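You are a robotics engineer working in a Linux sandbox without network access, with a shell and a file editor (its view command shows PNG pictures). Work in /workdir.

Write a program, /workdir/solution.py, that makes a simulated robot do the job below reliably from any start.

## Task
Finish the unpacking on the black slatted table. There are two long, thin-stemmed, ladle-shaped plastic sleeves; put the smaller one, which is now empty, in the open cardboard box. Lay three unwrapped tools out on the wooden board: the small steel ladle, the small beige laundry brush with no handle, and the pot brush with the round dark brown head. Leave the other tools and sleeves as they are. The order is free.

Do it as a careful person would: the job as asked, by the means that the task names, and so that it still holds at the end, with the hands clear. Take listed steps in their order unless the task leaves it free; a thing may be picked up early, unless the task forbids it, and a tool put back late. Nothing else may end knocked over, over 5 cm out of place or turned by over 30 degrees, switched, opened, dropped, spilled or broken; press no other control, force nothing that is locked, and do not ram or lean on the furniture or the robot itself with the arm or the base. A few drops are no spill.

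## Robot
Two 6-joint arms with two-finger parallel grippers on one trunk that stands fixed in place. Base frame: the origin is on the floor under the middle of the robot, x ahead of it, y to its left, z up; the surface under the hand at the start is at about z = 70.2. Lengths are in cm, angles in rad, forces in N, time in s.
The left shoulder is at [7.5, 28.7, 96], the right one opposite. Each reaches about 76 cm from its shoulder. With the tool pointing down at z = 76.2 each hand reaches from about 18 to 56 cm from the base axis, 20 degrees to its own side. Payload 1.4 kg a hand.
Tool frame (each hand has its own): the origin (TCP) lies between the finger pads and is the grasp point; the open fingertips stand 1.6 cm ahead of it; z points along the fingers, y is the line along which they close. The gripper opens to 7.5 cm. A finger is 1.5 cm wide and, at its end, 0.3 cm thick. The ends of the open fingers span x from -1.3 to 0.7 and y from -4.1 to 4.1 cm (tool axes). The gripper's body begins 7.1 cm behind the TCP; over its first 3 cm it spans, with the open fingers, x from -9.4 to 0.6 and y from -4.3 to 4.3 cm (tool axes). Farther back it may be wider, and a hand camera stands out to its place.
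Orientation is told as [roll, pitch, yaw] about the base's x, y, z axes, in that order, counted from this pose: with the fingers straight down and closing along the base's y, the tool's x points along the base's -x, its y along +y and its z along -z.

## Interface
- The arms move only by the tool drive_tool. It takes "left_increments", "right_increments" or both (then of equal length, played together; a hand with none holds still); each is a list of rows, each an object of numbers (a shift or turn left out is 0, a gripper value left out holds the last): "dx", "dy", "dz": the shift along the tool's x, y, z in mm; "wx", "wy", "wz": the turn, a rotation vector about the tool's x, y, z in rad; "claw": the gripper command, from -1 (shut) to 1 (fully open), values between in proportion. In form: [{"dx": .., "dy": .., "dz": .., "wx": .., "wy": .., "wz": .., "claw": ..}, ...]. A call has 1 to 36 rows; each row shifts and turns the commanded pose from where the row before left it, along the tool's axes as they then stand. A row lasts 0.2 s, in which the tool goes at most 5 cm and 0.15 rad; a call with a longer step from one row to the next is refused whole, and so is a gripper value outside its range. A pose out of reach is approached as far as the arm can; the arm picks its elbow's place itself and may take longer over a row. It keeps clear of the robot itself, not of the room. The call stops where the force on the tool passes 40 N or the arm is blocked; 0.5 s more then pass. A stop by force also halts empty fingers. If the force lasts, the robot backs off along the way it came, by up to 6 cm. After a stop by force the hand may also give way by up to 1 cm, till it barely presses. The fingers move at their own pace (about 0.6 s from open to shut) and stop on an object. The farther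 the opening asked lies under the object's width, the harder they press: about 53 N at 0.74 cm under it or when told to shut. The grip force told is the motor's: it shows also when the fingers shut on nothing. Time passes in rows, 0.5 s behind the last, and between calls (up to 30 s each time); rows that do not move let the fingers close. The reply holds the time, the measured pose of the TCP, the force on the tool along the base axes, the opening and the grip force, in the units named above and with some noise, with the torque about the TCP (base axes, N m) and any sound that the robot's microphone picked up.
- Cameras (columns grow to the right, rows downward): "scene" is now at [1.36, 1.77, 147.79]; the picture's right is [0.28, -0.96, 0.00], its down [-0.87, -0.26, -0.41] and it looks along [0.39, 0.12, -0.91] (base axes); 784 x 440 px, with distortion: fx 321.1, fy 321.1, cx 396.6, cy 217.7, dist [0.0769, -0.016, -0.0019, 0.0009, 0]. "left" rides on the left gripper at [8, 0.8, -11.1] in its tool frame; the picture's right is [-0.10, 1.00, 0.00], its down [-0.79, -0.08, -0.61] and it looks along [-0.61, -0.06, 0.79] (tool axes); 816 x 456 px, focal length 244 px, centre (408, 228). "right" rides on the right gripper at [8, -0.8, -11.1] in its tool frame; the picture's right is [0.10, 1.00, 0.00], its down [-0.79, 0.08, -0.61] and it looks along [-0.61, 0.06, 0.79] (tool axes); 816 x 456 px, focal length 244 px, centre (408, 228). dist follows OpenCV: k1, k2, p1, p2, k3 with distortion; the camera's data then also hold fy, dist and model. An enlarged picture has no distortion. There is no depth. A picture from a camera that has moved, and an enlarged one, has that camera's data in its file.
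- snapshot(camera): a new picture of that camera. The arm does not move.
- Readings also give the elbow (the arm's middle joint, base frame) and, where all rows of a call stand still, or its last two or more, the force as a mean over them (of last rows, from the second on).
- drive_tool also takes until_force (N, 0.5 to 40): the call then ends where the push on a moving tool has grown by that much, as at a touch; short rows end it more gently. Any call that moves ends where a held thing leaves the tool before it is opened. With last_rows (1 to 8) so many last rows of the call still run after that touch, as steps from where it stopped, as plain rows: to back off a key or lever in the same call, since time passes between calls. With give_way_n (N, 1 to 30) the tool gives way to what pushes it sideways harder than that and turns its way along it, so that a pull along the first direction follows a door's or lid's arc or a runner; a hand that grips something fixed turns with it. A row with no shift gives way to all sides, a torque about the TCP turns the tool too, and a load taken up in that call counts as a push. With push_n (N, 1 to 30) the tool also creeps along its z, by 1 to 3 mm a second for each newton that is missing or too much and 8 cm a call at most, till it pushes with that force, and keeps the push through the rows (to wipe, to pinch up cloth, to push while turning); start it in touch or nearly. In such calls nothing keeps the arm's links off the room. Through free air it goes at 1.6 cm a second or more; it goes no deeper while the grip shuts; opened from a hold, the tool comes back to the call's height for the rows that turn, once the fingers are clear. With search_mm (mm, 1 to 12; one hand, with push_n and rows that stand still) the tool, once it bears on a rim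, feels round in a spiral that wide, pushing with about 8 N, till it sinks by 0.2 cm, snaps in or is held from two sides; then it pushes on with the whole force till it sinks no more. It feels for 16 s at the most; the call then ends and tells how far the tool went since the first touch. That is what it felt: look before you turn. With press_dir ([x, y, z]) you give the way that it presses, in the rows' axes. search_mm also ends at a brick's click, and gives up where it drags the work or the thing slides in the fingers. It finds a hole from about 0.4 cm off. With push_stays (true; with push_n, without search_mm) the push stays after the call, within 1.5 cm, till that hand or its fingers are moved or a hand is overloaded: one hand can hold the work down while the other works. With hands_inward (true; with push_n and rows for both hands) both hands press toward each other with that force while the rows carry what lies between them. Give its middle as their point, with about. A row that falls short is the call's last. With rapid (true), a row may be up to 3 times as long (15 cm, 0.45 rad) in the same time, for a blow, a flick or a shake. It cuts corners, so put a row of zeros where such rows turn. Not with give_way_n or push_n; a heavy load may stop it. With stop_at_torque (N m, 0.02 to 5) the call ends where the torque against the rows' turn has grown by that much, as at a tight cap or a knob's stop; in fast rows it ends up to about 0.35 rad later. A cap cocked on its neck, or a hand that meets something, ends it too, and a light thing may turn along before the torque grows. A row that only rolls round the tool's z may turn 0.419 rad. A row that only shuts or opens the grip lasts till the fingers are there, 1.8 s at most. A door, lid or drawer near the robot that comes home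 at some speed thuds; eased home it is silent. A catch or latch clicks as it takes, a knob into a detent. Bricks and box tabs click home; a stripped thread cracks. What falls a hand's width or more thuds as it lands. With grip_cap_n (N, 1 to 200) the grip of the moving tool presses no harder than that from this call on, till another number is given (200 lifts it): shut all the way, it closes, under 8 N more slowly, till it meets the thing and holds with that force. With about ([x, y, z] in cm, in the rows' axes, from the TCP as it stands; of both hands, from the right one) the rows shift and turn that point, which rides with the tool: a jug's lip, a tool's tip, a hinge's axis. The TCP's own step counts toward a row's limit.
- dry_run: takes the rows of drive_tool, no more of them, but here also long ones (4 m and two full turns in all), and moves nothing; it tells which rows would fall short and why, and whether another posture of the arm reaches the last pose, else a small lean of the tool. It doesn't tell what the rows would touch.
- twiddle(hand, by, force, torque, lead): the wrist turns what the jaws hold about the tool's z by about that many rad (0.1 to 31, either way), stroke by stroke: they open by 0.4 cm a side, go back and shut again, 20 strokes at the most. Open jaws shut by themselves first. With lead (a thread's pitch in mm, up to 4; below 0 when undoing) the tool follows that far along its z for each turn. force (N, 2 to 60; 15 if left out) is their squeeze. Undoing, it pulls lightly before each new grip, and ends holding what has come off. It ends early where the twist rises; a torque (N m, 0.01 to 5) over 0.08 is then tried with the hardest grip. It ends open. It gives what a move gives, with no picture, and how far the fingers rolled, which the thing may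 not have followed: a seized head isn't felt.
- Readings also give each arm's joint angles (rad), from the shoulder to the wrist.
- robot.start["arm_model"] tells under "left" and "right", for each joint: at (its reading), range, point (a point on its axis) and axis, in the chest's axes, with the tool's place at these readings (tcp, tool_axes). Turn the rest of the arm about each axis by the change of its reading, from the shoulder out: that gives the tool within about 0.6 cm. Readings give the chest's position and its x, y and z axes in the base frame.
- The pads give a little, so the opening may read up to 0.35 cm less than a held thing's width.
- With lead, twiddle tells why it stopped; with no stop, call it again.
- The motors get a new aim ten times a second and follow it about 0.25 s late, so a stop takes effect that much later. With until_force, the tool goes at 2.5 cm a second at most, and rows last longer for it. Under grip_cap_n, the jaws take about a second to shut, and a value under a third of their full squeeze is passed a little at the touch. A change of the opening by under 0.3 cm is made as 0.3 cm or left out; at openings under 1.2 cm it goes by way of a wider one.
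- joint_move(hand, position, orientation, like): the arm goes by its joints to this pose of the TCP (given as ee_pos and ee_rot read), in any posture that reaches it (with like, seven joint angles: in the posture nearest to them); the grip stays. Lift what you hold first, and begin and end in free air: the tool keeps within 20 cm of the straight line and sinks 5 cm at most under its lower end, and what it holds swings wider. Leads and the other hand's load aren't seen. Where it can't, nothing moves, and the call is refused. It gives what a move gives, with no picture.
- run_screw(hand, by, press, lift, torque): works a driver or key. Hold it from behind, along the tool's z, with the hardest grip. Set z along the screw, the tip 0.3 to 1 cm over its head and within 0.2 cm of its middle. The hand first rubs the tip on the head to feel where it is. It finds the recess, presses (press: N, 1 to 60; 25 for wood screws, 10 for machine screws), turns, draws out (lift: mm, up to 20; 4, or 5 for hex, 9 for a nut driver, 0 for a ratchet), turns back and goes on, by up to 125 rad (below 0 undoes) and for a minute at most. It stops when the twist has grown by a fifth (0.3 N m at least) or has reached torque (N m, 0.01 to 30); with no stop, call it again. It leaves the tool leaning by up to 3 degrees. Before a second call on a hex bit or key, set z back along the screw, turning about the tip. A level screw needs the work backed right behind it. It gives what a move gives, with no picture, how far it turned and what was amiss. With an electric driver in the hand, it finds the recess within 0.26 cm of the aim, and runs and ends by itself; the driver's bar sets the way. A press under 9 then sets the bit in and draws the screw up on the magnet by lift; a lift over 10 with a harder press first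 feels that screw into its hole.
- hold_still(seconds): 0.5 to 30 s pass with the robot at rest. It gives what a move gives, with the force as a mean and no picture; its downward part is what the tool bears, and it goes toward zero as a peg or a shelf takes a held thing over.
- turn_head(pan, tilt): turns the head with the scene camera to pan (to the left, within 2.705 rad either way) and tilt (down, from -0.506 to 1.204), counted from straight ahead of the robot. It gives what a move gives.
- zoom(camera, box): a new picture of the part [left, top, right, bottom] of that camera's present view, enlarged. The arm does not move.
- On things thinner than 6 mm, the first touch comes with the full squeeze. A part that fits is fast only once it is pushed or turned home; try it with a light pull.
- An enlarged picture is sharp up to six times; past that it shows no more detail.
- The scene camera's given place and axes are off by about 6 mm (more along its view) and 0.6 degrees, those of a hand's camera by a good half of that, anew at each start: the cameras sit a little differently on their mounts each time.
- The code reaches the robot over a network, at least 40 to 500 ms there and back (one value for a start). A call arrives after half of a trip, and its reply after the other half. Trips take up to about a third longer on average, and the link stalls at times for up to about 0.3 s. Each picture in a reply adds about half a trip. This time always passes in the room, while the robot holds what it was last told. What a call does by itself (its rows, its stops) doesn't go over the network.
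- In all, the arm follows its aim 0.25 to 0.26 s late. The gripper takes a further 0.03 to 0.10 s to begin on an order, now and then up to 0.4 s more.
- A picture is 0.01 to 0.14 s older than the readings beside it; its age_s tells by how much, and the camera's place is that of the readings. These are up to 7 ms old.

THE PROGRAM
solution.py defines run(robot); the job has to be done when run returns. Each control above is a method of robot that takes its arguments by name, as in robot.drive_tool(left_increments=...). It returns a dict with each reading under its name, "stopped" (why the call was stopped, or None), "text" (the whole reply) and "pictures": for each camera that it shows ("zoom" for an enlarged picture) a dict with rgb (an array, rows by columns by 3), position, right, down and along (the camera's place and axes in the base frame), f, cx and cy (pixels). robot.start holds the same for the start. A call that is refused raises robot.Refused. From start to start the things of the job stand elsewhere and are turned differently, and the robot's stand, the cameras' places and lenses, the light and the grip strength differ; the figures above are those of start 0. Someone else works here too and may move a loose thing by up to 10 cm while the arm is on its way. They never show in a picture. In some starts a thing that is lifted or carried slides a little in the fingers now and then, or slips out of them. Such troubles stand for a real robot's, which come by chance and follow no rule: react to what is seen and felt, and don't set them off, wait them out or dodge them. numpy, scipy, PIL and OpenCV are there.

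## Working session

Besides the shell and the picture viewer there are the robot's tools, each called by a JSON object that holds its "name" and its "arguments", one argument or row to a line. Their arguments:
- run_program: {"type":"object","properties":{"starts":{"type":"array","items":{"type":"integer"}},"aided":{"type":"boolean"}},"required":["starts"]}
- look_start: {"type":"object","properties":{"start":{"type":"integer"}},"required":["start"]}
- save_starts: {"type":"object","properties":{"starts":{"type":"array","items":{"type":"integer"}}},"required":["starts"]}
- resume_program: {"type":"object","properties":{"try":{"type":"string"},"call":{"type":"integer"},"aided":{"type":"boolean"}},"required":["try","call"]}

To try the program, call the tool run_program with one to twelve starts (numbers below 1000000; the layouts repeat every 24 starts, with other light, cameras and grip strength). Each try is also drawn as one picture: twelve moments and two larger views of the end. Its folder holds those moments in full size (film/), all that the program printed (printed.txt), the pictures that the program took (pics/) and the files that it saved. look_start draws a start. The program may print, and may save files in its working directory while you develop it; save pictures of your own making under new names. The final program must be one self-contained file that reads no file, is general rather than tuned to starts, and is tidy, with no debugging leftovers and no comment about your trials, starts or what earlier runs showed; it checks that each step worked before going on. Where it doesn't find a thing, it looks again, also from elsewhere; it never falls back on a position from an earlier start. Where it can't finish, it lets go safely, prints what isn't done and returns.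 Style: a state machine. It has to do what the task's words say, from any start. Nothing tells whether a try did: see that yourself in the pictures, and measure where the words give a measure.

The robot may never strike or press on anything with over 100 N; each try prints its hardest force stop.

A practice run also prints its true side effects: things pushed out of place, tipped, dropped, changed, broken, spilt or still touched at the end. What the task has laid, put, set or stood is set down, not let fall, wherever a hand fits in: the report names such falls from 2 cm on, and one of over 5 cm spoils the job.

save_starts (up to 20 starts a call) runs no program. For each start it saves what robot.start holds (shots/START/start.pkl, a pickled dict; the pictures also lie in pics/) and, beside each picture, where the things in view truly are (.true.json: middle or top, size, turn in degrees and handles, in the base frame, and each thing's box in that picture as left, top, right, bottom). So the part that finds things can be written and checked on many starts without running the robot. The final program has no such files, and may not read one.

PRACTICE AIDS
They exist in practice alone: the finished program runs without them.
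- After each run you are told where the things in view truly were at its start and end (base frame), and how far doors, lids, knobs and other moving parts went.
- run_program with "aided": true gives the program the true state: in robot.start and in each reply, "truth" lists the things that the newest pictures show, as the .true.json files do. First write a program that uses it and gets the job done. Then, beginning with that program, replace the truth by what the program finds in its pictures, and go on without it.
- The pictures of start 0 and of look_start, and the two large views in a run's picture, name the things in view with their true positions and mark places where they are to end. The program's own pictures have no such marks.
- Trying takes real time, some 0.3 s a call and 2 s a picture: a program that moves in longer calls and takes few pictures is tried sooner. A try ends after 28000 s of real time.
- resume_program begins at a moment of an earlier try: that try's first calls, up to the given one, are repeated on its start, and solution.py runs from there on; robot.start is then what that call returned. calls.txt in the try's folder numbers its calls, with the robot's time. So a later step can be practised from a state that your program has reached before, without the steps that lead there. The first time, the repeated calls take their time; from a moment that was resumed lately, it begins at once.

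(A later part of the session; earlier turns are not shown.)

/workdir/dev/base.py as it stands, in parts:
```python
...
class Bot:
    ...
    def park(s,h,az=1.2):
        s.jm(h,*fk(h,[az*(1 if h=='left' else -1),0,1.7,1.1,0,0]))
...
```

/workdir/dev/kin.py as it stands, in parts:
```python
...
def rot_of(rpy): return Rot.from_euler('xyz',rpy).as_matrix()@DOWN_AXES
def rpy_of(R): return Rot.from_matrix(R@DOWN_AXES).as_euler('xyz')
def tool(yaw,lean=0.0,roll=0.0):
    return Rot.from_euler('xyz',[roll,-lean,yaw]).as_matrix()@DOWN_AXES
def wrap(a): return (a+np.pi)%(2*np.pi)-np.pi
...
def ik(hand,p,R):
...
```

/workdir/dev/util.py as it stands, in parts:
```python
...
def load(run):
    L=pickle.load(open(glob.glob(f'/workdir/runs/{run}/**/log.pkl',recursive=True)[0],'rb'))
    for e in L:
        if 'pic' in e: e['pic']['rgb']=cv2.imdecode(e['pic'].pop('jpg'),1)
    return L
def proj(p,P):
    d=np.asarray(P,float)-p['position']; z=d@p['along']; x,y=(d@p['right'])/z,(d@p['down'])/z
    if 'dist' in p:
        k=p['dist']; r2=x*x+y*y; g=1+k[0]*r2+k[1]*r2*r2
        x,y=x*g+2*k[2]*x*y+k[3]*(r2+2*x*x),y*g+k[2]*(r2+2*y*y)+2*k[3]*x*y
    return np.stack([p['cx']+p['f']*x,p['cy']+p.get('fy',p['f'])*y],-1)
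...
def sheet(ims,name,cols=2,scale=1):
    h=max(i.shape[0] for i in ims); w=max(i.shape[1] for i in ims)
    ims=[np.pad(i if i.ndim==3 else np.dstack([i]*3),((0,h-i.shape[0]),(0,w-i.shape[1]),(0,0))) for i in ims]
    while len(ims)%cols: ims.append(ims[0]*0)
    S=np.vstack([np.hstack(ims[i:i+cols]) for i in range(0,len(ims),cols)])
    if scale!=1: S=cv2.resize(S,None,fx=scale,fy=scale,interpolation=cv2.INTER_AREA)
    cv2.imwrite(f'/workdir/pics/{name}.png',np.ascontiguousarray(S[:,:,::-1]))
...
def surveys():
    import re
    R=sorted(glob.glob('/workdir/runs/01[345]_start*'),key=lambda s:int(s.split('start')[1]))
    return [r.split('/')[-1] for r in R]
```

View /workdir/pics/a.png

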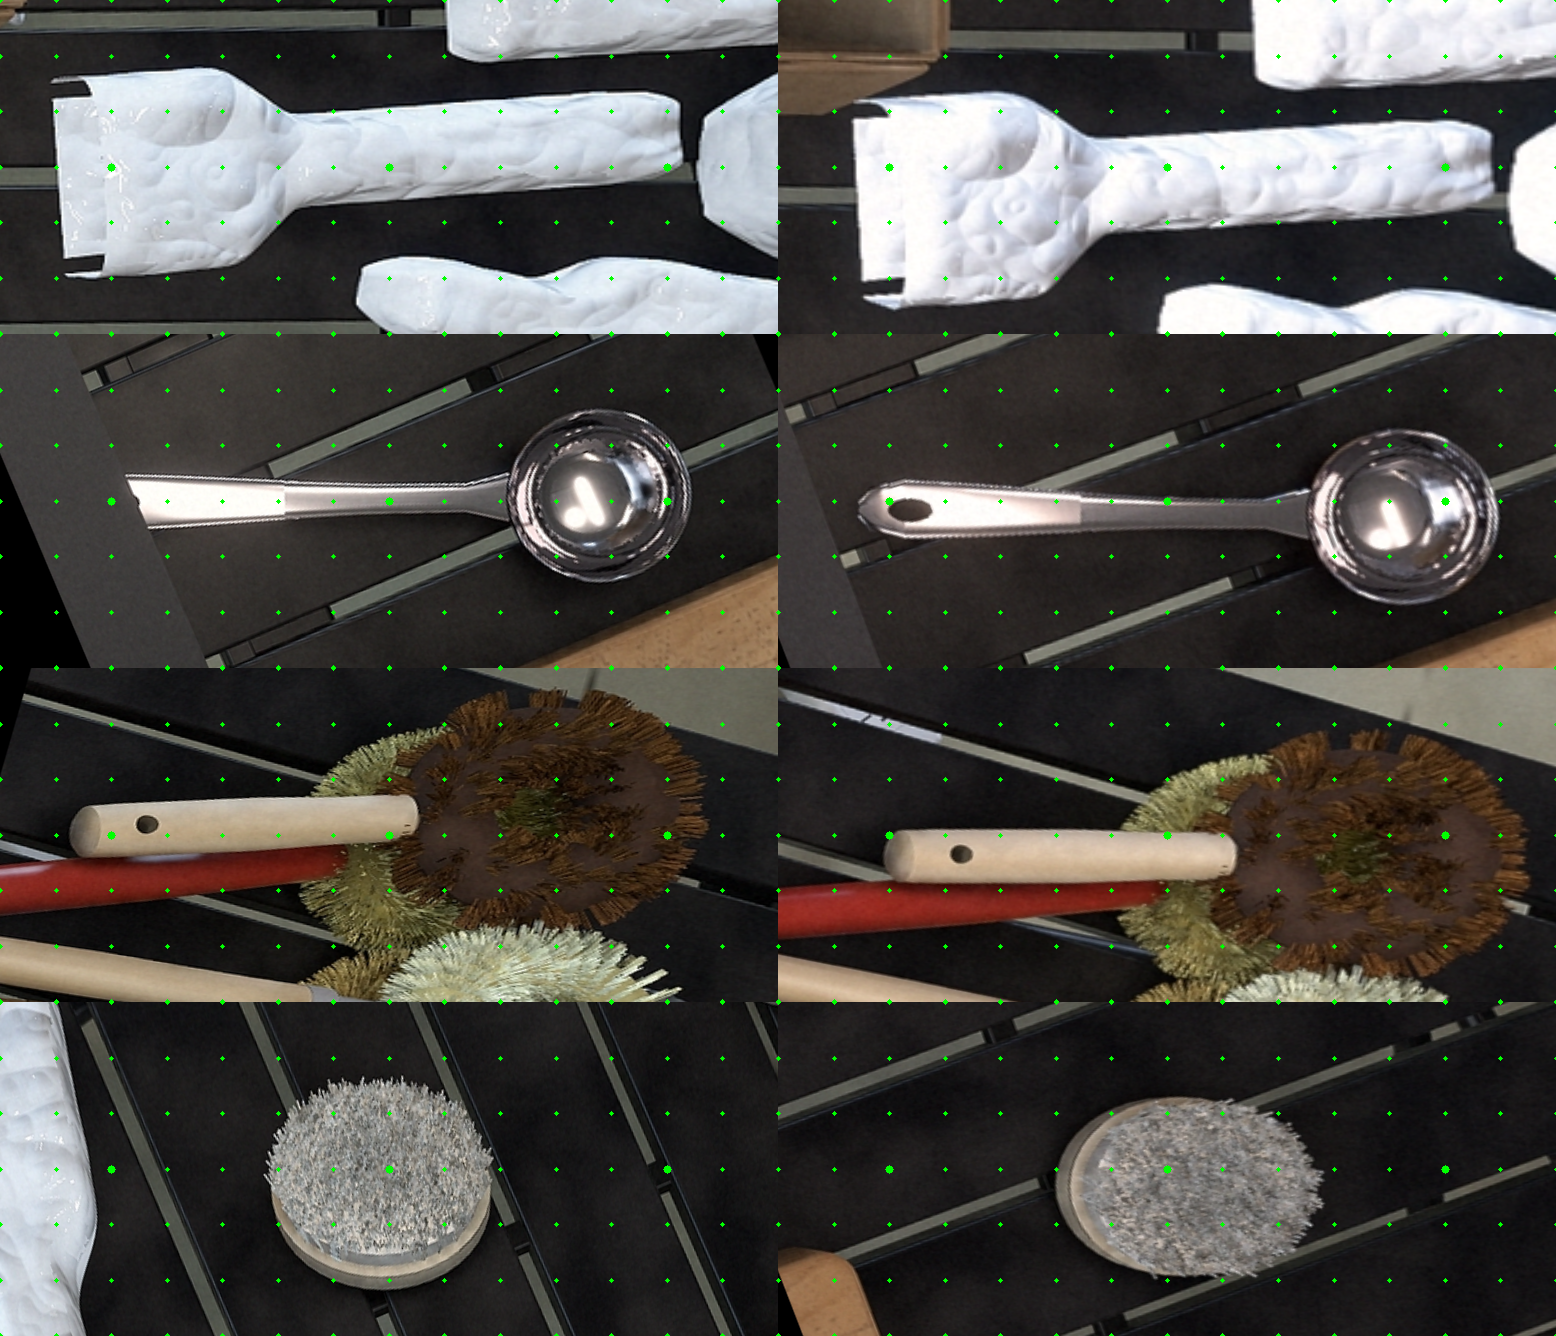

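```bash
cd /workdir/dev; python - <<'E'
from util import *
def at(e,t,off,z,r=.5):
    a=np.radians(t.get('yaw',3.6)); c=np.array(t['centre'][:2])+np.array([[np.cos(a),-np.sin(a)],[np.sin(a),np.cos(a)]])@off
    g=np.linspace(-r,r,9); P=np.array([[c[0]+i,c[1]+j,z] for i in g for j in g]); u=proj(e['pic'],P).round().astype(int)
    im=e['pic']['rgb']; u=np.clip(u,0,[im.shape[1]-1,im.shape[0]-1]); return np.median(im[u[:,1],u[:,0]],0)
rows={}
for run in surveys():
    if run.endswith('start1'): continue
    D={e['tag']:e for e in load(run)}
    w=D['wide']['pic']['rgb'].reshape(-1,3).astype(float); v=w.mean(1); m=(v>15)&(v<60)&(np.ptp(w,axis=1)<.35*v)
    gain=np.median(w[m]/v[m,None],0)
    rows.setdefault('gain',[]).append(gain*100)
    for k,n,off,z,r in(('board','wooden board',[0,0],72.4,5),('table','wooden board',[0,-12],70.2,3),('carton','dispatch carton',[0,0],83,6),('brush','laundry brush',[0,0],72.6,1.5),('head','coir pot brush',[4.7,0],77,2.5),('handle','coir pot brush',[-4,0],74,.3),('sleeve','sauce ladle sleeve',[-8,0],73,1.5),('lhandle','sauce ladle',[0,0],71.7,.2)):
        e=D[n]; rows.setdefault(k,[]).append(at(e,e['truth'][n],off,z,r)/gain)
for k,v in rows.items():
    v=np.array(v); R,G,B=v.T
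    f=lambda a,d=2:np.percentile(a,[0,10,50,90,100]).round(d)
    print(k,'v',f(v.mean(1),0),'warm',f((R-B)/(R+B)),'green',f((2*G-R-B)/(R+B)))
E
```

```text
gain v [100. 100. 100. 100. 100.] warm [-0.12 -0.07  0.    0.03  0.09] green [-0.06 -0.05 -0.02 -0.   -0.  ]
board v [ 93.  99. 115. 137. 155.] warm [0.24 0.25 0.27 0.29 0.32] green [-0.01  0.01  0.03  0.03  0.04]
table v [18. 18. 21. 28. 31.] warm [-0.03 -0.02 -0.01  0.02  0.04] green [-0.06 -0.05 -0.02  0.    0.02]
carton v [ 63.  69.  78.  96. 110.] warm [0.25 0.25 0.26 0.29 0.33] green [-0.01  0.02  0.03  0.04  0.05]
brush v [ 30. 107. 123. 141. 149.] warm [0.   0.01 0.04 0.07 0.08] green [0.02 0.03 0.04 0.06 0.06]
head v [27. 31. 36. 44. 51.] warm [0.36 0.38 0.42 0.48 0.49] green [-0.06 -0.04  0.01  0.05  0.07]
handle v [ 15.  38. 158. 180. 196.] warm [0.01 0.08 0.14 0.61 0.7 ] green [-0.53 -0.42  0.05  0.07  0.08]
sleeve v [177. 203. 227. 242. 246.] warm [-0.07 -0.06 -0.03  0.02  0.06] green [0.   0.01 0.02 0.03 0.06]
lhandle v [ 13.  20.  65. 144. 239.] warm [-0.07 -0.01  0.02  0.07  0.1 ] green [-0.03 -0.01  0.01  0.03  0.1 ]
```

```bash
cd /workdir/dev; cat > vision.py <<'E'
from kin import *
from collections import namedtuple
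from scipy.ndimage import map_coordinates, maximum_filter
from scipy.optimize import least_squares
TABLE=70.2
def hoop(x, half_width, z, half_height):
    a = np.linspace(0, 2 * np.pi, 12, endpoint=False)
    return np.column_stack([np.full(12, x), half_width * np.cos(a), z + half_height * np.sin(a)])
def oval(x, z, half_length, half_width):
    a = np.linspace(0, 2 * np.pi, 28, endpoint=False)
    return np.column_stack([x + half_length * np.cos(a), half_width * np.sin(a), np.full(28, z)])
def oblong(z, half_length, half_width):
    return np.array([[i * half_length, j * half_width, z] for i, j in ((1, 1), (-1, 1), (-1, -1), (1, -1))])
def part(look,*outlines): return look,np.vstack(outlines)
SHAPES = {
    'board': [part('wood', oblong(0.2, 12, 8), oblong(2.1, 12, 8))],
    'box': [part('wood', oblong(0, 15.3, 9.3), oblong(13, 15.6, 9.6), oblong(4.2, 17.4, 9.3), oblong(4.2, 15.3, 11.35))],
    'sleeve': [part('white', hoop(-11.4, 3.5, 1.0, 1.0), hoop(-6.3, 3.5, 1.5, 1.5), hoop(-3.8, 1.7, .9, .9)),
               part('white', hoop(-3.8, 1.6, .8, .8), hoop(11.2, 1.6, .7, .7))],
    'ladle': [part('pale', oval(7.8, 2.4, 3.0, 3.0), oval(7.8, 1, 2.4, 2.4)),
              part('pale', hoop(5, .75, 2.2, .1), hoop(3, .55, 1.9, .1)),
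              part('pale', hoop(3, .55, 1.9, .1), hoop(-9.3, 1, .3, .1), hoop(-10.8, .4, .15, .1))],
    'laundry brush': [part('pale', oval(0, 0.2, 4, 3.2), oval(0, 1, 4, 3.2), oval(0, 2.4, 3.8, 3.0))],
    'pot brush': [part('pale', hoop(-8.6, .9, 1.6, .9), hoop(0.8, .9, 1.6, .9)),
                  part('dark', oval(4.7, .6, 3.5, 3.5), oval(4.7, 1.6, 4, 4), oval(4.7, 2.6, 3.5, 3.5))],
}
class Pose(namedtuple('Pose', 'x y yaw z pitch', defaults=(TABLE, 0.0))):
    @property
    def at(self): return np.array([self.x, self.y, self.z])
    @property
    def axes(self): return Rot.from_euler('yz', [-self.pitch, self.yaw]).as_matrix()
    def carry(self, points): return self.at + np.asarray(points) @ self.axes.T
def project(picture, points):
    d = np.asarray(points, float) - picture['position']
    depth = d @ picture['along']
    depth = np.where(depth > 0.5, depth, np.nan)
    x, y = d @ picture['right'] / depth, d @ picture['down'] / depth
    if 'dist' in picture:
        r2 = x * x + y * y
        gain = 1 + picture['dist'][0] * r2 + picture['dist'][1] * r2 * r2
        x, y = x * gain, y * gain
    return np.nan_to_num(np.stack([picture['cx'] + picture['f'] * x, picture['cy'] + picture.get('fy', picture['f']) * y], -1), nan=-1e4)
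def ramp(v, low, high): return np.clip((v - low) / (high - low), 0, 1)
def colour_cast(rgb):
    px = rgb[::4, ::4].reshape(-1, 3).astype(np.float32)
    v = px.mean(1)
    grey = (v > 15) & (v < 60) & (np.ptp(px, axis=1) < .35 * v)
    return np.median(px[grey] / v[grey, None], 0) if grey.sum() > 50 else np.ones(3, np.float32)
def looks(rgb):
    r, g, b = np.moveaxis(rgb, -1, 0)
    v = rgb.mean(-1)
    warm = (r - b) / (r + b + 6)
    orange = ramp(abs(2 * g - r - b) / (r + b + 6), .24, .14)
    tinted = ramp(warm, .15, .24)
    return {'wood': ramp(warm, .08, .26) * orange,
            'white': ramp(v, 70, 170) * (1 - tinted),
            'pale': ramp(np.log(v + 8), np.log(28), np.log(170)) * (1 - tinted),
            'dark': ramp(warm, .15, .33) * orange * ramp(v, 85, 55)}
class Map:
    def __init__(self, pictures, low, high, z, cell):
        self.low, self.z, self.cell, self.eye = np.asarray(low, float), z, cell, pictures[0]['position']
        n = np.ceil((np.asarray(high) - low) / cell).astype(int)
        xs, ys = (self.low[k] + (np.arange(2 * n[k]) - .5) * cell / 2 for k in (0, 1))
        grid = np.stack(np.broadcast_arrays(xs[None], ys[:, None], z), -1)
        rgb = np.zeros(grid.shape, np.float32)
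        seen = np.zeros(grid.shape[:2], bool)
        for picture in pictures:
            uv = project(picture, grid).astype(np.float32)
            rows, columns = picture['rgb'].shape[:2]
            inside = ((uv > 1) & (uv < [columns - 2, rows - 2])).all(-1)
            rgb[inside] = cv2.remap(picture['rgb'], uv, None, cv2.INTER_LINEAR)[inside] / picture['cast']
            seen |= inside
        self.rgb = cv2.resize(rgb, tuple(map(int, n)), interpolation=cv2.INTER_AREA)
        self.seen = cv2.erode(seen[::2, ::2].astype(np.float32), np.ones((5, 5)))
        self.looks = looks(self.rgb)
    def flatten(self, points):
        drop = np.maximum(self.eye[2] - points[:, 2:], 1)
        return (self.eye[:2] + (points[:, :2] - self.eye[:2]) * (self.eye[2] - self.z) / drop - self.low) / self.cell
def slope(image, blur):
    image = cv2.GaussianBlur(image, (0, 0), blur)
    return np.dstack([cv2.Sobel(image, cv2.CV_32F, *d, ksize=1) for d in ((1, 0), (0, 1))]) * blur * 1.25
def overlap(image, template, anchor):
    out = cv2.filter2D(image, -1, template, anchor=anchor, borderType=cv2.BORDER_CONSTANT)
    return out
def silhouettes(view, name, pose):
    outlines = [(look, view.flatten(pose.carry(points))) for look, points in SHAPES[name]]
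    origin = np.round((pose.at[:2] - view.low) / view.cell)
    every = np.vstack([o for _, o in outlines] + [origin])
    corner = np.floor(every.min(0)) - 5
    size = (np.ceil(every.max(0)) + 6 - corner).astype(int)
    masks = {}
    for look, outline in outlines:
        mask = masks.setdefault(look, np.zeros(4 * size[::-1], np.uint8))
        cv2.fillConvexPoly(mask, cv2.convexHull(np.round((outline - corner) * 4 + 1.5).astype(np.int32)), 255)
    return {k: cv2.resize(m, tuple(map(int, size)), interpolation=cv2.INTER_AREA).astype(np.float32) / 255 for k, m in masks.items()}, tuple(map(int, origin - corner))
def match(view, name, guess, yaws, reach, count=1, blur=1.0):
    edges = {}
    for look in {look for look, _ in SHAPES[name]}:
        g = slope(view.looks[look], blur)
        edges[look] = g * (view.seen / np.hypot(np.linalg.norm(g, axis=-1), .12))[..., None]
    scores = []
    for yaw in yaws:
        masks, anchor = silhouettes(view, name, guess._replace(yaw=yaw))
        score = 1
        for look, mask in masks.items():
            rim = slope(mask, blur)
            length = np.linalg.norm(rim, axis=-1)
            fit = sum(overlap(edges[look][..., k], rim[..., k], anchor) for k in (0, 1))
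            fit /= np.maximum(overlap(view.seen, length, anchor), .7 * length.sum())
            filled = overlap(view.looks[look] * view.seen, mask, anchor) / np.maximum(overlap(view.seen, mask, anchor), .5 * mask.sum())
            score = score * np.maximum(fit, 0) * ramp(filled, 0, FILL[name])
        scores.append(score ** (1 / len(masks)))
    scores = np.array(scores)
    best = scores.max(0)
    origin = np.round((guess.at[:2] - view.low) / view.cell)
    rows, columns = np.indices(best.shape)
    dx, dy = (columns - origin[0]) * view.cell, (rows - origin[1]) * view.cell
    best[np.hypot(dx, dy) > reach] = -1
    found = []
    for _ in range(count):
        k = np.unravel_index(best.argmax(), best.shape)
        found.append((float(best[k]), guess._replace(x=guess.x + dx[k], y=guess.y + dy[k], yaw=wrap(yaws[scores[:, k[0], k[1]].argmax()]))))
        best[np.hypot(dx - dx[k], dy - dy[k]) < 4] = -1
    return found
FILL={'board':.6,'box':.7,'sleeve':.8,'ladle':.3,'laundry brush':.6,'pot brush':.6}
MID={'board':1.2,'box':8,'sleeve':1,'ladle':1.8,'laundry brush':1.2,'pot brush':1.6}
def window(pictures, name, pose, reach, cell):
    probe = Map(pictures, (0, 0), (1, 1), pose.z + MID[name], 1)
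    outline = probe.flatten(pose.carry(np.vstack([p for _, p in SHAPES[name]])))
    return Map(pictures, outline.min(0) - reach - 2, outline.max(0) + reach + 2, probe.z, cell)
def refine(pictures, name, pose):
    big = name in ('board', 'box')
    wide = 3 if name == 'laundry brush' else 1
    for cell, reach, turns in ((.25, 2.5, np.arange(-12, 13, 3)), (.1, .6, np.arange(-3, 4))):
        view = window(pictures, name, pose, reach + 2, cell * (1.5 if big else 1))
        score, pose = match(view, name, pose, pose.yaw + np.radians(turns) * wide, reach, blur=1.5 if cell<.2 else 1)[0]
    return score, pose
def hunt(pictures, name, guess, reach, count=3):
    big = name in ('board', 'box')
    view = Map(pictures, guess.at[:2] - reach - 12, guess.at[:2] + reach + 12, guess.z + MID[name], .8 if big else .4)
    yaws = np.radians(np.arange(0, 180 if name in ('board', 'box', 'laundry brush') else 360, 20 if name == 'laundry brush' else 6))
    return [(s,p) for s,p in match(view, name, guess, yaws, reach, count)]
E
cat > tv.py <<'E'
from util import *
from vision import *
import time,sys
N={'board':'wooden board','box':'dispatch carton','sleeve':'sauce ladle sleeve','ladle':'sauce ladle','laundry brush':'laundry brush','pot brush':'coir pot brush'}
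def true(T,n):
    t=T[N[n]]; c=t['centre']
    if n=='sleeve':
        k=np.array(t['corners']); a=(k[0]+k[1])/2; b=(k[2]+k[3])/2; m=(a+b)/2
        return Pose(m[0],m[1],np.arctan2(*(a-b)[1::-1]))
    if n=='pot brush' and t['tilt']>8:
        y=np.radians(t['yaw']); return Pose(c[0]+.47*np.cos(y),c[1]+.47*np.sin(y),y,c[2]-1.53,.3)
    return Pose(c[0],c[1],np.radians(t['yaw']),72.4 if n not in('board','box') and c[2]>72.5 else TABLE)
def err(n,p,t):
    per=np.pi if n in('board','box','laundry brush') else 2*np.pi
    return np.array([p.x-t.x,p.y-t.y,np.degrees((p.yaw-t.yaw+per/2)%per-per/2)])
if __name__=='__main__':
  names=sys.argv[1].split(',') if len(sys.argv)>1 else N
  for run in surveys():
    if run.endswith('start1'): continue
    L=load(run); pics=[e['pic'] for e in L if e['tag']=='tile']; cast=colour_cast(L[1]['pic']['rgb'])
    for p in pics: p['cast']=cast
    out=run[9:].ljust(3); t0=time.time()
    for n in names:
        t=true(L[-1]['truth'],n)
        g=Pose(50,-5,0,t.z,t.pitch)
        c=sorted((refine(pics,n,p) for s,p in hunt(pics,n,g,48)),key=lambda a:-a[0])
        e=err(n,c[0][1],t); rival=max([s for s,p in c if np.hypot(p.x-c[0][1].x,p.y-c[0][1].y)>3]+[0])
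        out+='|%.2f %.2f %4.1f %4.1f %3.0f'%(c[0][0],rival,*e)
    print(out,'%.0fs'%(time.time()-t0),flush=True)
E
python tv.py
```

```text
Traceback (most recent call last):
  File "/workdir/dev/tv.py", line 26, in <module>
    c=sorted((refine(pics,n,p) for s,p in hunt(pics,n,g,48)),key=lambda a:-a[0])
                                          ~~~~^^^^^^^^^^^^^
  File "/workdir/dev/vision.py", line 142, in hunt
    return [(s,p) for s,p in match(view, name, guess, yaws, reach, count)]
                             ~~~~~^^^^^^^^^^^^^^^^^^^^^^^^^^^^^^^^^^^^^^^
  File "/workdir/dev/vision.py", line 99, in match
    g = slope(view.looks[look], blur)
  File "/workdir/dev/vision.py", line 81, in slope
    return np.dstack([cv2.Sobel(image, cv2.CV_32F, *d, ksize=1) for d in ((1, 0), (0, 1))]) * blur * 1.25
                      ~~~~~~~~~^^^^^^^^^^^^^^^^^^^^^^^^^^^^^^^^
cv2.error: OpenCV(4.12.0) /io/opencv/modules/imgproc/src/filter.simd.hpp:3096: error: (-213:The function/feature is not implemented) Unsupported combination of buffer format (=6), and destination format (=5) in function 'getLinearColumnFilter'
```

```bash
cd /workdir/dev; sed -i 's/image = cv2.GaussianBlur(image, (0, 0), blur)/image = cv2.GaussianBlur(image.astype(np.float32), (0, 0), blur)/' vision.py; time python tv.py
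```

```text
0  |0.77 0.42  1.6 -1.0   0|0.74 0.00  1.8 -0.1   1|0.76 0.45  1.8 -0.4   1|0.58 0.52 51.4 33.5   6|0.90 0.53  2.5 -1.1   7|0.56 0.32  3.6  0.5  -2 10s
2  |0.89 0.53 -0.6  1.0   0|0.78 0.47  0.6  1.4   0|0.73 0.48 -0.2  1.0   0|0.61 0.43 42.8 35.8 -175|0.87 0.52 -0.4  0.7  -1|0.61 0.31  1.5  1.4  -1 10s
3  |0.91 0.42  0.8  1.1   0|0.84 0.48  1.1  1.1   0|0.75 0.54  0.7  1.3   0|0.59 0.57 45.8 32.1 -165|0.90 0.55  1.2  1.1   0|0.62 0.29  2.0  1.7  -1 10s
4  |0.81 0.58 -0.6  1.5   0|0.74 0.54 -0.2  0.5   0|0.79 0.53 -0.5  1.0   0|0.59 0.56 -9.0 -31.8 -78|0.72 0.58 -1.1  1.3   4|0.65 0.31 -0.4  0.2  -1 10s
5  |0.91 0.44  0.2 -0.8   0|0.78 0.46  0.1 -0.5   1|0.74 0.52  0.2 -0.4   0|0.57 0.55 -0.4 -0.8   1|0.83 0.54  0.6 -0.8   3|0.63 0.27  0.5 -0.3  -1 11s
6  |0.87 0.46  1.8 -1.2   0|0.85 0.00  1.9 -0.9  -0|0.76 0.53  1.8 -1.1   0|0.56 0.52 46.9 24.0 165|0.87 0.56  2.5 -1.8  -6|0.60 0.27  3.6 -0.7  -1 11s
7  |0.90 0.45  0.4 -0.4  -1|0.77 0.46  1.3  0.1   0|0.72 0.46  0.5 -0.4   0|0.60 0.60 45.4 26.9 -171|0.87 0.50  0.8 -1.0  -4|0.62 0.30  2.3 -0.2  -2 11s
8  |0.91 0.44  0.1 -1.1   0|0.86 0.00  0.4 -0.9   0|0.75 0.53  0.1 -0.9   0|0.65 0.65  0.1 -0.8   1|0.84 0.56  0.4 -1.2  -3|0.65 0.31  0.4 -0.9  -1 11s
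9  |0.92 0.47 -0.4 -0.0  -1|0.70 0.48  0.7  0.3  -1|0.77 0.50  0.1 -0.2  -1|0.63 0.60 37.0 33.8 -167|0.86 0.55 -0.1 -0.2  -1|0.65 0.28  1.1 -0.1  -2 11s
10 |0.93 0.58  0.0  0.2   0|0.84 0.49 -0.2  0.2   0|0.75 0.51  0.0  0.5   0|0.63 0.61 -0.2  0.3   1|0.85 0.53  0.2  0.4  -2|0.64 0.31  0.3  0.8  -1 11s
11 |0.91 0.47 -0.0  0.7   0|0.89 0.51  0.4  1.4   0|0.73 0.51  0.2  1.0   0|0.62 0.58 49.7 33.4  18|0.89 0.54  0.5  0.6   1|0.61 0.26  2.0  1.6  -1 11s
12 |0.91 0.49 -1.1  1.2   0|0.84 0.49 -0.4  0.8   0|0.77 0.57 -1.1  1.0   0|0.65 0.64 -0.8  1.1   2|0.83 0.51 -1.4  1.1   2|0.65 0.26 -0.9  0.9  -1 11s
13 |0.92 0.51 -0.2 -0.2   0|0.73 0.65 -0.4  0.0   0|0.77 0.53 -0.4  0.0   0|0.60 0.49 47.6 29.7  -4|0.87 0.53 -0.3  0.0  -3|0.68 0.30 -0.8 -0.1   0 11s
14 |0.92 0.52  0.2 -0.3   0|0.82 0.65 -0.2 -0.1   1|0.76 0.52  0.0 -0.1   0|0.61 0.61 40.2 29.6  40|0.89 0.55  0.1 -0.2  -4|0.69 0.33  0.2 -0.1  -1 11s
15 |0.77 0.51 -1.7  1.6   0|0.84 0.46 -1.0  0.4  -1|0.79 0.55 -1.8  0.9   0|0.52 0.49 -1.3  1.0  -1|0.76 0.54 -2.5  1.4  -6|0.68 0.29 -2.0 -0.0  -1 11s
17 |0.88 0.43  0.4 -0.8   0|0.81 0.55  1.1 -0.3   0|0.75 0.49  0.4 -0.7   0|0.68 0.59 -0.1 -0.4   0|0.88 0.53  1.0 -1.1   2|0.59 0.28  2.3 -0.3  -3 11s
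18 |0.91 0.44 -0.4 -0.2   0|0.81 0.49  0.0 -0.3   0|0.77 0.48 -0.5 -0.2   0|0.65 0.64 28.8 33.7 177|0.82 0.52 -0.5 -0.2   0|0.69 0.29 -1.0 -0.5   0 11s
19 |0.91 0.44  1.0  0.0   0|0.84 0.48  1.1  0.2   0|0.74 0.53  1.0  0.2   0|0.42 0.39 47.2 21.3 170|0.86 0.54  1.1 -0.1  -1|0.58 0.33  1.8  0.3  -2 11s
20 |0.91 0.49 -1.0  0.4  -1|0.88 0.50  0.3  0.8  -1|0.72 0.47 -0.4  0.5  -1|0.61 0.60 -0.4  0.7  -0|0.85 0.53 -0.5  0.1  -8|0.61 0.29  1.4  0.7  -2 12s
21 |0.91 0.58 -0.4  0.7   0|0.84 0.62  0.9  0.5  -1|0.74 0.56  0.1  0.4   0|0.62 0.58 -0.0  0.6   0|0.82 0.54 -0.3  0.3  -7|0.61 0.29  1.5  0.4  -2 11s
22 |0.92 0.44 -0.2  1.5   0|0.83 0.35 -0.4  1.4   1|0.76 0.48 -0.4  1.7   1|0.66 0.63 -0.3  1.5   1|0.88 0.52 -0.3  1.7   5|0.62 0.24 -0.2  1.8   0 11s
23 |0.89 0.49  1.8 -0.6   0|0.78 0.65  1.3  0.0   1|0.76 0.49  1.1 -0.0   1|0.59 0.44 44.8 33.8 -176|0.90 0.54  2.3  0.0  -4|0.65 0.25  1.8  0.6   0 11s
real	4m0.409s
user	4m0.114s
sys	0m1.788s
```

```bash
cd /workdir/dev; python - <<'E'
from fitb import *
for run in('006_start0','006_start2','006_start3'):
    print(run)
    for e in load(run):
        h={'rb':'right','lb':'left'}.get(e['tag'])
        if h:
            r=fit(e,h)
            if r is None: continue
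            x=r[0]; R=rot_of(e['state'][h+'_ee_rot']); p=np.array(e['state'][h+'_ee_pos']); q=ik(h,p,R)[0]
            W=R@Rot.from_rotvec([0,0,-q[5]]).as_matrix(); A=Rot.from_rotvec([0,0,q[0]]).as_matrix()
            print(h[0],p.round(0),q.round(1),'dp',(A.T@x[:3]).round(1),'wrist',(W.T@np.degrees(x[3:])).round(1),round(r[2],2),e['truth']['wooden board']['centre'][:2])
E
```

```text
006_start0
r [ 40. -28.  90.] [0.1 0.5 1.6 1.1 0.  0. ] dp [ 0.2  0.2 -0.4] wrist [1.3 2.9 3.6] 0.25 [40.0, -28.0]
r [ 40. -28.  80.] [0.1 0.6 1.8 0.8 0.  0.1] dp [ 0.2  0.4 -0.3] wrist [1.8 3.2 3.5] 0.22 [40.0, -28.0]
r [ 40. -28.  76.] [ 0.1  0.7  1.8  0.6 -0.   0.1] dp [ 0.1  0.4 -0.3] wrist [1.9 3.2 3.5] 0.2 [40.0, -28.0]
r [ 40. -28.  80.] [ 0.2  0.5  1.9  0.7  0.  -1. ] dp [-0.7  0.  -0.3] wrist [1.9 3.1 3.8] 0.22 [40.0, -28.0]
r [ 40. -28.  80.] [-0.1  0.5  1.9  0.7 -0.   1.1] dp [ 0.5 -0.  -0.6] wrist [1.6 3.  3.4] 0.19 [40.0, -28.0]
r [ 48. -28.  80.] [ 0.1  0.5  2.   0.1 -0.   0. ] dp [ 0.   0.3 -0.9] wrist [1.8 3.4 3.6] 0.24 [40.0, -28.0]
r [ 48. -28.  86.] [ 0.1  0.5  1.6  0.7 -0.   0. ] dp [ 0.1  0.3 -0.6] wrist [1.9 3.3 3.8] 0.24 [40.0, -28.0]
l [ 44. -17.  94.] [-0.9  1.1  0.4  1.  -0.   0.1] dp [-0.   0.2 -0. ] wrist [ 3.2 -0.6  1.1] 0.23 [40.0, -28.0]
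l [ 43. -20.  85.] [-0.9  1.3  0.4  0.9 -0.   0.1] dp [-0.3 -0.5 -0.6] wrist [ 4.8 -0.3  1.6] 0.23 [40.0, -28.0]
006_start2
r [ 35. -28.  90.] [0.1 0.3 1.8 1.  0.  0.1] dp [-0.   0.3 -0.3] wrist [-0.  -0.2 -3.1] 0.24 [35.0, -28.0]
r [ 35. -28.  80.] [0.1 0.5 2.  0.7 0.  0.1] dp [-0.1  0.2 -0.2] wrist [-0.1 -0.2 -3.1] 0.23 [35.0, -28.0]
r [ 35. -28.  76.] [ 0.1  0.6  2.1  0.5 -0.   0.1] dp [-0.3  0.3 -0.2] wrist [ 0.1 -0.4 -3.5] 0.16 [29.3, -26.0]
r [ 35. -28.  80.] [ 0.2  0.4  2.1  0.6 -0.  -1. ] dp [-0.1  0.  -0.2] wrist [ 0.4 -0.6 -3.5] 0.21 [29.3, -26.0]
r [ 35. -28.  80.] [-0.1  0.4  2.2  0.6  0.   1.1] dp [-0.1  0.7 -0.2] wrist [-0.1 -0.2 -3.6] 0.24 [29.3, -26.0]
r [ 43. -28.  80.] [ 0.1  0.4  2.2  0.1 -0.   0.1] dp [-0.1  0.2 -0.3] wrist [-0.9 -0.1 -3.5] 0.22 [29.3, -26.0]
r [ 43. -28.  86.] [ 0.1  0.3  1.9  0.6 -0.   0. ] dp [ 0.   0.3 -0.4] wrist [-0.8  0.4 -3.6] 0.23 [29.3, -26.0]
l [ 38. -18.  93.] [-1.   0.9  0.8  0.8  0.   0. ] dp [-0.   0.1 -0.1] wrist [-1.7  1.6  2.1] 0.2 [29.3, -26.0]
l [ 38. -22.  82.] [-1.   1.1  0.8  0.6  0.  -0. ] dp [-0.1  0.1 -0.4] wrist [-3.1  2.1  1.6] 0.16 [29.3, -26.0]
006_start3
r [ 35. -33.  90.] [-0.1  0.3  1.8  1.   0.  -0.1] dp [ 0.1 -0.  -0.3] wrist [ 2.8 -1.3  1.8] 0.23 [35.0, -33.0]
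r [ 35. -33.  80.] [-0.1  0.5  2.   0.7 -0.  -0.1] dp [ 0.1 -0.1 -0.2] wrist [ 2.5 -1.6  1.8] 0.24 [35.0, -33.0]
r [ 35. -33.  76.] [-0.1  0.6  2.1  0.5  0.  -0.1] dp [ 0.1 -0.1 -0.3] wrist [ 2.8 -1.4  1.7] 0.23 [35.0, -33.0]
r [ 35. -33.  80.] [ 0.   0.4  2.2  0.6  0.  -1.2] dp [-0.  -0.2 -0.1] wrist [ 3.1 -1.2  1.9] 0.22 [35.0, -33.0]
r [ 35. -33.  80.] [-0.2  0.4  2.1  0.6 -0.   1. ] dp [ 0.3 -0.1 -0.5] wrist [ 2.6 -1.5  1.6] 0.2 [35.0, -33.0]
r [ 43. -33.  80.] [-0.1  0.4  2.2  0.1  0.  -0.1] dp [ 0.1 -0.1 -0.1] wrist [ 2.4 -1.3  1.9] 0.22 [35.0, -33.0]
r [ 43. -33.  86.] [-0.1  0.3  1.9  0.6  0.  -0.1] dp [ 0.1  0.1 -0.1] wrist [ 2.4 -1.5  1.6] 0.23 [35.0, -33.0]
l [ 40. -20.  94.] [-1.   1.1  0.4  1.   0.1 -0.1] dp [-0.2 -0.3 -0.4] wrist [-1.4 -0.3 -3.1] 0.2 [35.0, -33.0]
l [ 39. -21.  91.] [-1.   1.2  0.4  1.   0.1 -0.1] dp [-0.3 -0.4 -0.4] wrist [-1.8 -0.  -3.2] 0.23 [35.0, -33.0]
```

```bash
cd /workdir/dev; python - <<'E'
from util import *
from kin import *
ims=[]
for run,ks in(('006_start0',(1,8)),('006_start3',(1,7))):
    L=[e for e in load(run) if e['tag'] in('rb','lb')]
    for k in ks:
        e=L[k]; h={'rb':'right','lb':'left'}[e['tag']]; p=np.array(e['state'][h+'_ee_pos']); R=rot_of(e['state'][h+'_ee_rot']); o=e['state'][h+'_opening']
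        im=e['pic']['rgb'].copy()
        for s in(1,-1):
            for P in([.7,s*o/2,1.6],[-1.3,s*o/2,1.6],[.7,s*(o/2+.3),1.6],[.6,s*o/2,-7.1]):
                cv2.circle(im,tuple(proj(e['pic'],p+R@P).round().astype(int).tolist()),1,(0,255,0),-1)
        ims.append(im)
sheet(ims,'a',2)
E
```

```text
(no output)
```

View /workdir/pics/a.png

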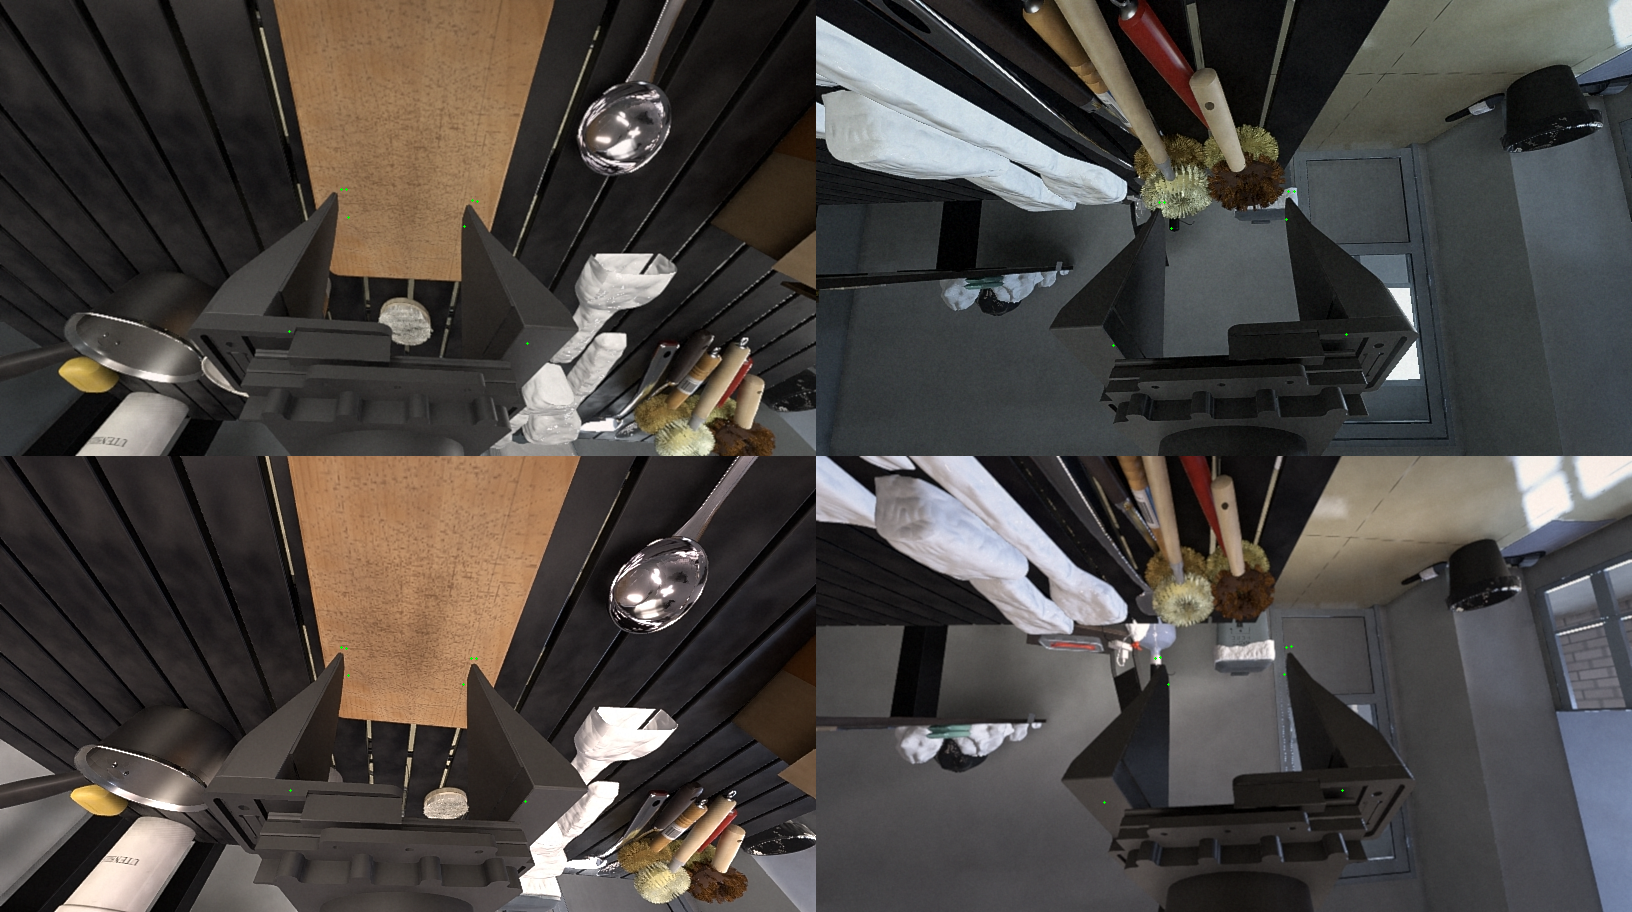

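```bash
cd /workdir/dev; cat >> tv.py <<'E'
def show(pics,n,pose,cell=.1,reach=1,look=True,zoom=1):
    v=window(pics,n,pose,reach,cell); masks,anchor=silhouettes(v,n,pose)
    o=np.round((pose.at[:2]-v.low)/v.cell)-anchor
    im=np.clip(v.rgb**.8*3,0,255).astype(np.uint8); ims=[im]
    if look: ims.append(np.dstack([np.clip(sum(v.looks[k] for k in masks)*255,0,255)]*3).astype(np.uint8))
    for m in masks.values():
        for c in cv2.findContours((m>.5).astype(np.uint8),cv2.RETR_EXTERNAL,cv2.CHAIN_APPROX_NONE)[0]:
            for x,y in (c[::3,0]+o).astype(int):
                if 0<=y<im.shape[0] and 0<=x<im.shape[1]: ims[-1][y,x]=(0,255,0)
    im=np.vstack([i[::-1] for i in ims])
    return cv2.resize(im,None,fx=zoom,fy=zoom) if zoom!=1 else im
def tiles(run):
    L=load(run); pics=[e['pic'] for e in L if e['tag']=='tile']; cast=colour_cast(L[1]['pic']['rgb'])
    for p in pics: p['cast']=cast
    return pics,L[-1]['truth']
E
python - <<'E'
from tv import *
ims=[]
for run in surveys():
    if run.split('start')[1] not in '0 2 3 4 5 6 9 13 14 15 18 19 23 11 7'.split(): continue
    pics,T=tiles(run); s,p=refine(pics,'ladle',true(T,'ladle')); print(run,round(s,2),err('ladle',p,true(T,'ladle')).round(1))
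    ims.append(show(pics,'ladle',p,reach=0))
sheet(ims,'a',5,1.15)
E
```

```text
014_start0 0.53 [ 1.8 -0.6  1. ]
014_start2 0.37 [ 0.1  1.2 -1. ]
014_start3 0.51 [0.9 1.  0. ]
014_start4 0.54 [-0.3  1.2  0. ]
014_start5 0.57 [ 0.1 -0.5  2. ]
014_start6 0.45 [ 1.9 -0.9  0. ]
014_start7 0.6 [0.6 0.  0. ]
014_start9 0.49 [ 0.  0. -1.]
014_start11 0.58 [0.2 0.9 1. ]
014_start13 0.49 [-0.3 -0.1  1. ]
014_start14 0.45 [ 0.7 -0.8  1. ]
015_start15 0.52 [-1.3  1.1 -1. ]
015_start18 0.63 [-0.2 -0.1  0. ]
015_start19 0.45 [-0.1  0.1 -1. ]
015_start23 0.58 [ 1.6 -0.4  0. ]
```

View /workdir/pics/a.png

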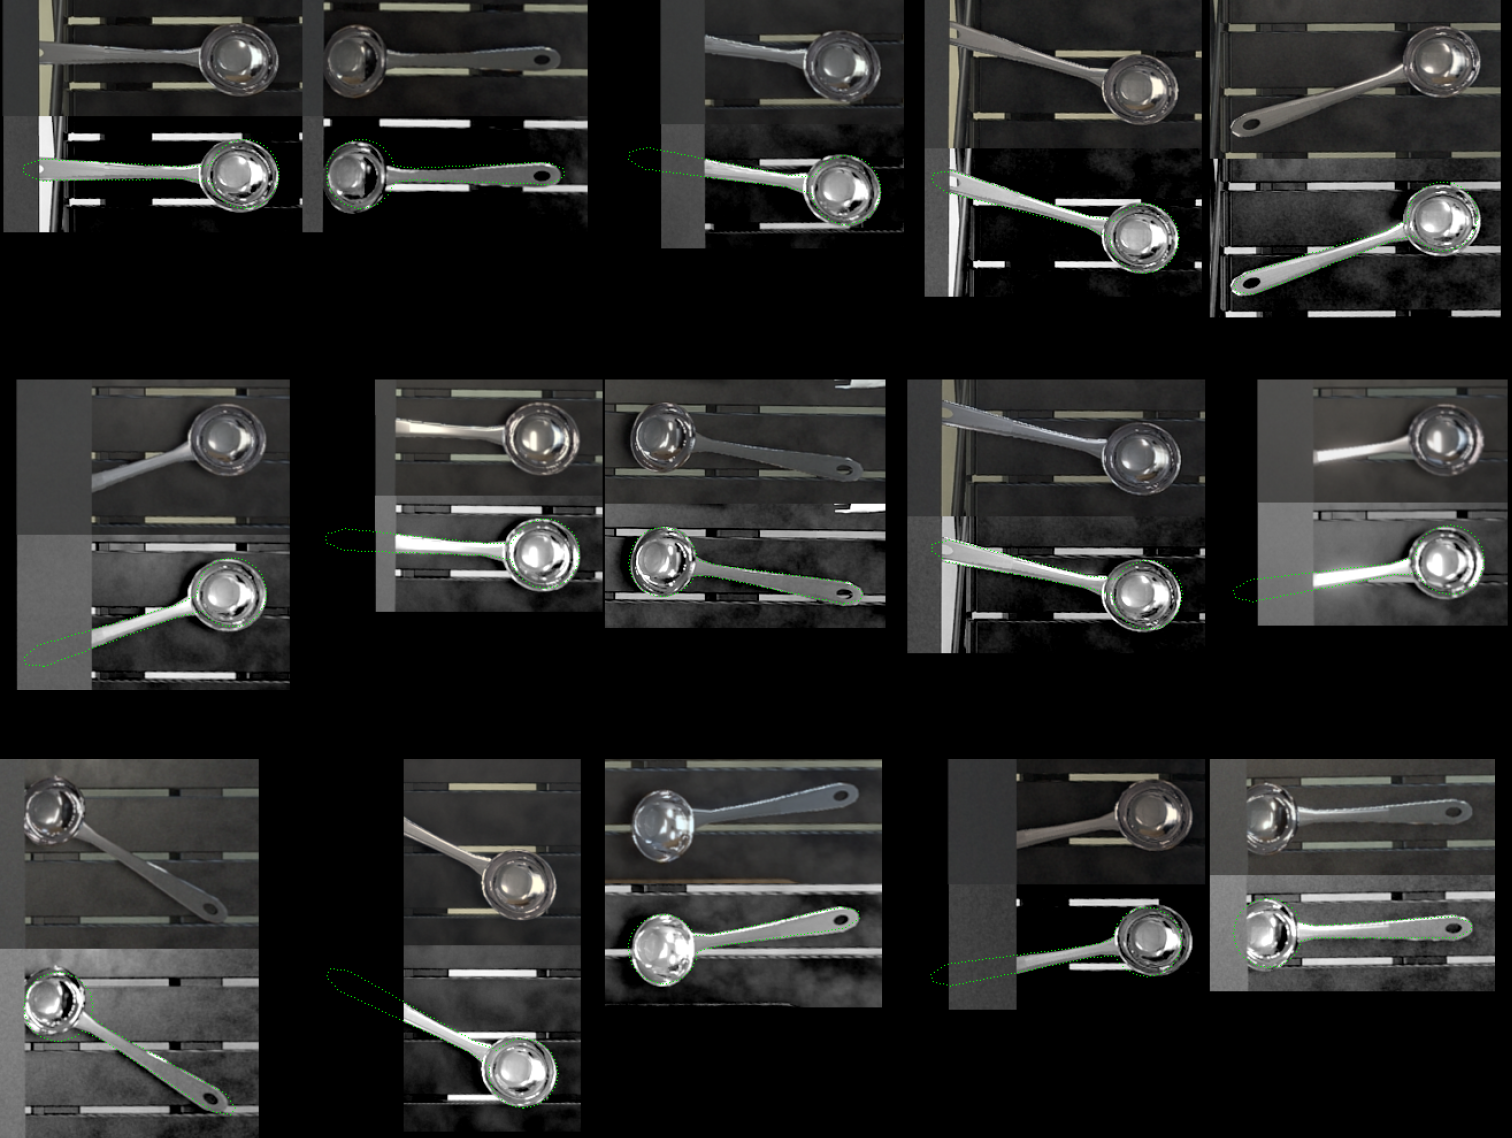

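```bash
cd /workdir/dev; python - <<'E'
from util import *
import pickle
from kin import *
def back(p,u,v,z):
    x=cv2.undistortPoints(np.array([[[u,v]]],float),np.array([[p['f'],0,p['cx']],[0,p['fy'],p['cy']],[0,0,1]]),np.array(p['dist']))[0,0]
    d=np.array(p['along'])+x[0]*np.array(p['right'])+x[1]*np.array(p['down']); return p['position']+d*(z-p['position'][2])/d[2]
s=pickle.load(open('../shots/0/start.pkl','rb')); p=s['pictures']['scene']
for z in(88,90,92):
    print(z,[back(p,u,v,z)[:2].round(1) for u,v in((257,297),(600,397),(153,346),(205,258),(500,293),(620,325),(689,420))])
s=pickle.load(open('../shots/10/start.pkl','rb'))
for h in('left','right'): print(s['pictures'][h]['position'])
E
cat > exp5.py <<'E'
def run(robot):
    b=Bot(robot)
    b.park('left')
    h='right'
    def ok(P,R):
        rows=[]; p0,R0=b.aim[h]
        for p1,R1 in ((np.array([34,P[1],P[2]]),R),(np.array(P,float),R)):
            rows.append(dict(zip(('dx','dy','dz','wx','wy','wz'),map(float,(*(R0.T@(p1-p0)*10),*Rot.from_matrix(R0.T@R1).as_rotvec()))))); p0,R0=p1,R1
        t=robot.dry_run(right_increments=rows)['text']
        return t[:150]
    for P,R in(([14,-10,73],tool(0)),([14,-10,78],tool(0)),([14,-10,82],tool(0)),([14,-10,86],tool(0)),([14,-10,92],tool(0)),([14,-10,97],tool(0)),([16,-10,73],tool(0,.5)),([16,-10,85],tool(0,.5)),([14,-10,73],tool(1.2)),([14,-10,85],tool(1.2)),([18,-30,74],tool(0)),([18,-30,86],tool(0))):
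        print(P,rpy_of(R).round(1),ok(P,R))
E
cat kin.py base.py exp5.py > ../solution.py
```

```text
88 [array([ 4.8, 29.2]), array([  6.5, -30.1]), array([-7.1, 41.7]), array([ 8.8, 41.8]), array([ 18., -13.]), array([ 18.6, -33.1]), array([  7.4, -42.6])]
90 [array([ 4.7, 28.3]), array([  6.3, -29.1]), array([-6.8, 40.4]), array([ 8.5, 40.4]), array([ 17.5, -12.5]), array([ 18.1, -31.9]), array([  7.2, -41.1])]
92 [array([ 4.6, 27.3]), array([  6.1, -28. ]), array([-6.5, 39.1]), array([ 8.3, 39.1]), array([ 16.9, -12. ]), array([ 17.5, -30.8]), array([  7. , -39.6])]
[11.22 34.15 91.1 ]
[ 11.86 -34.19  91.31]
```

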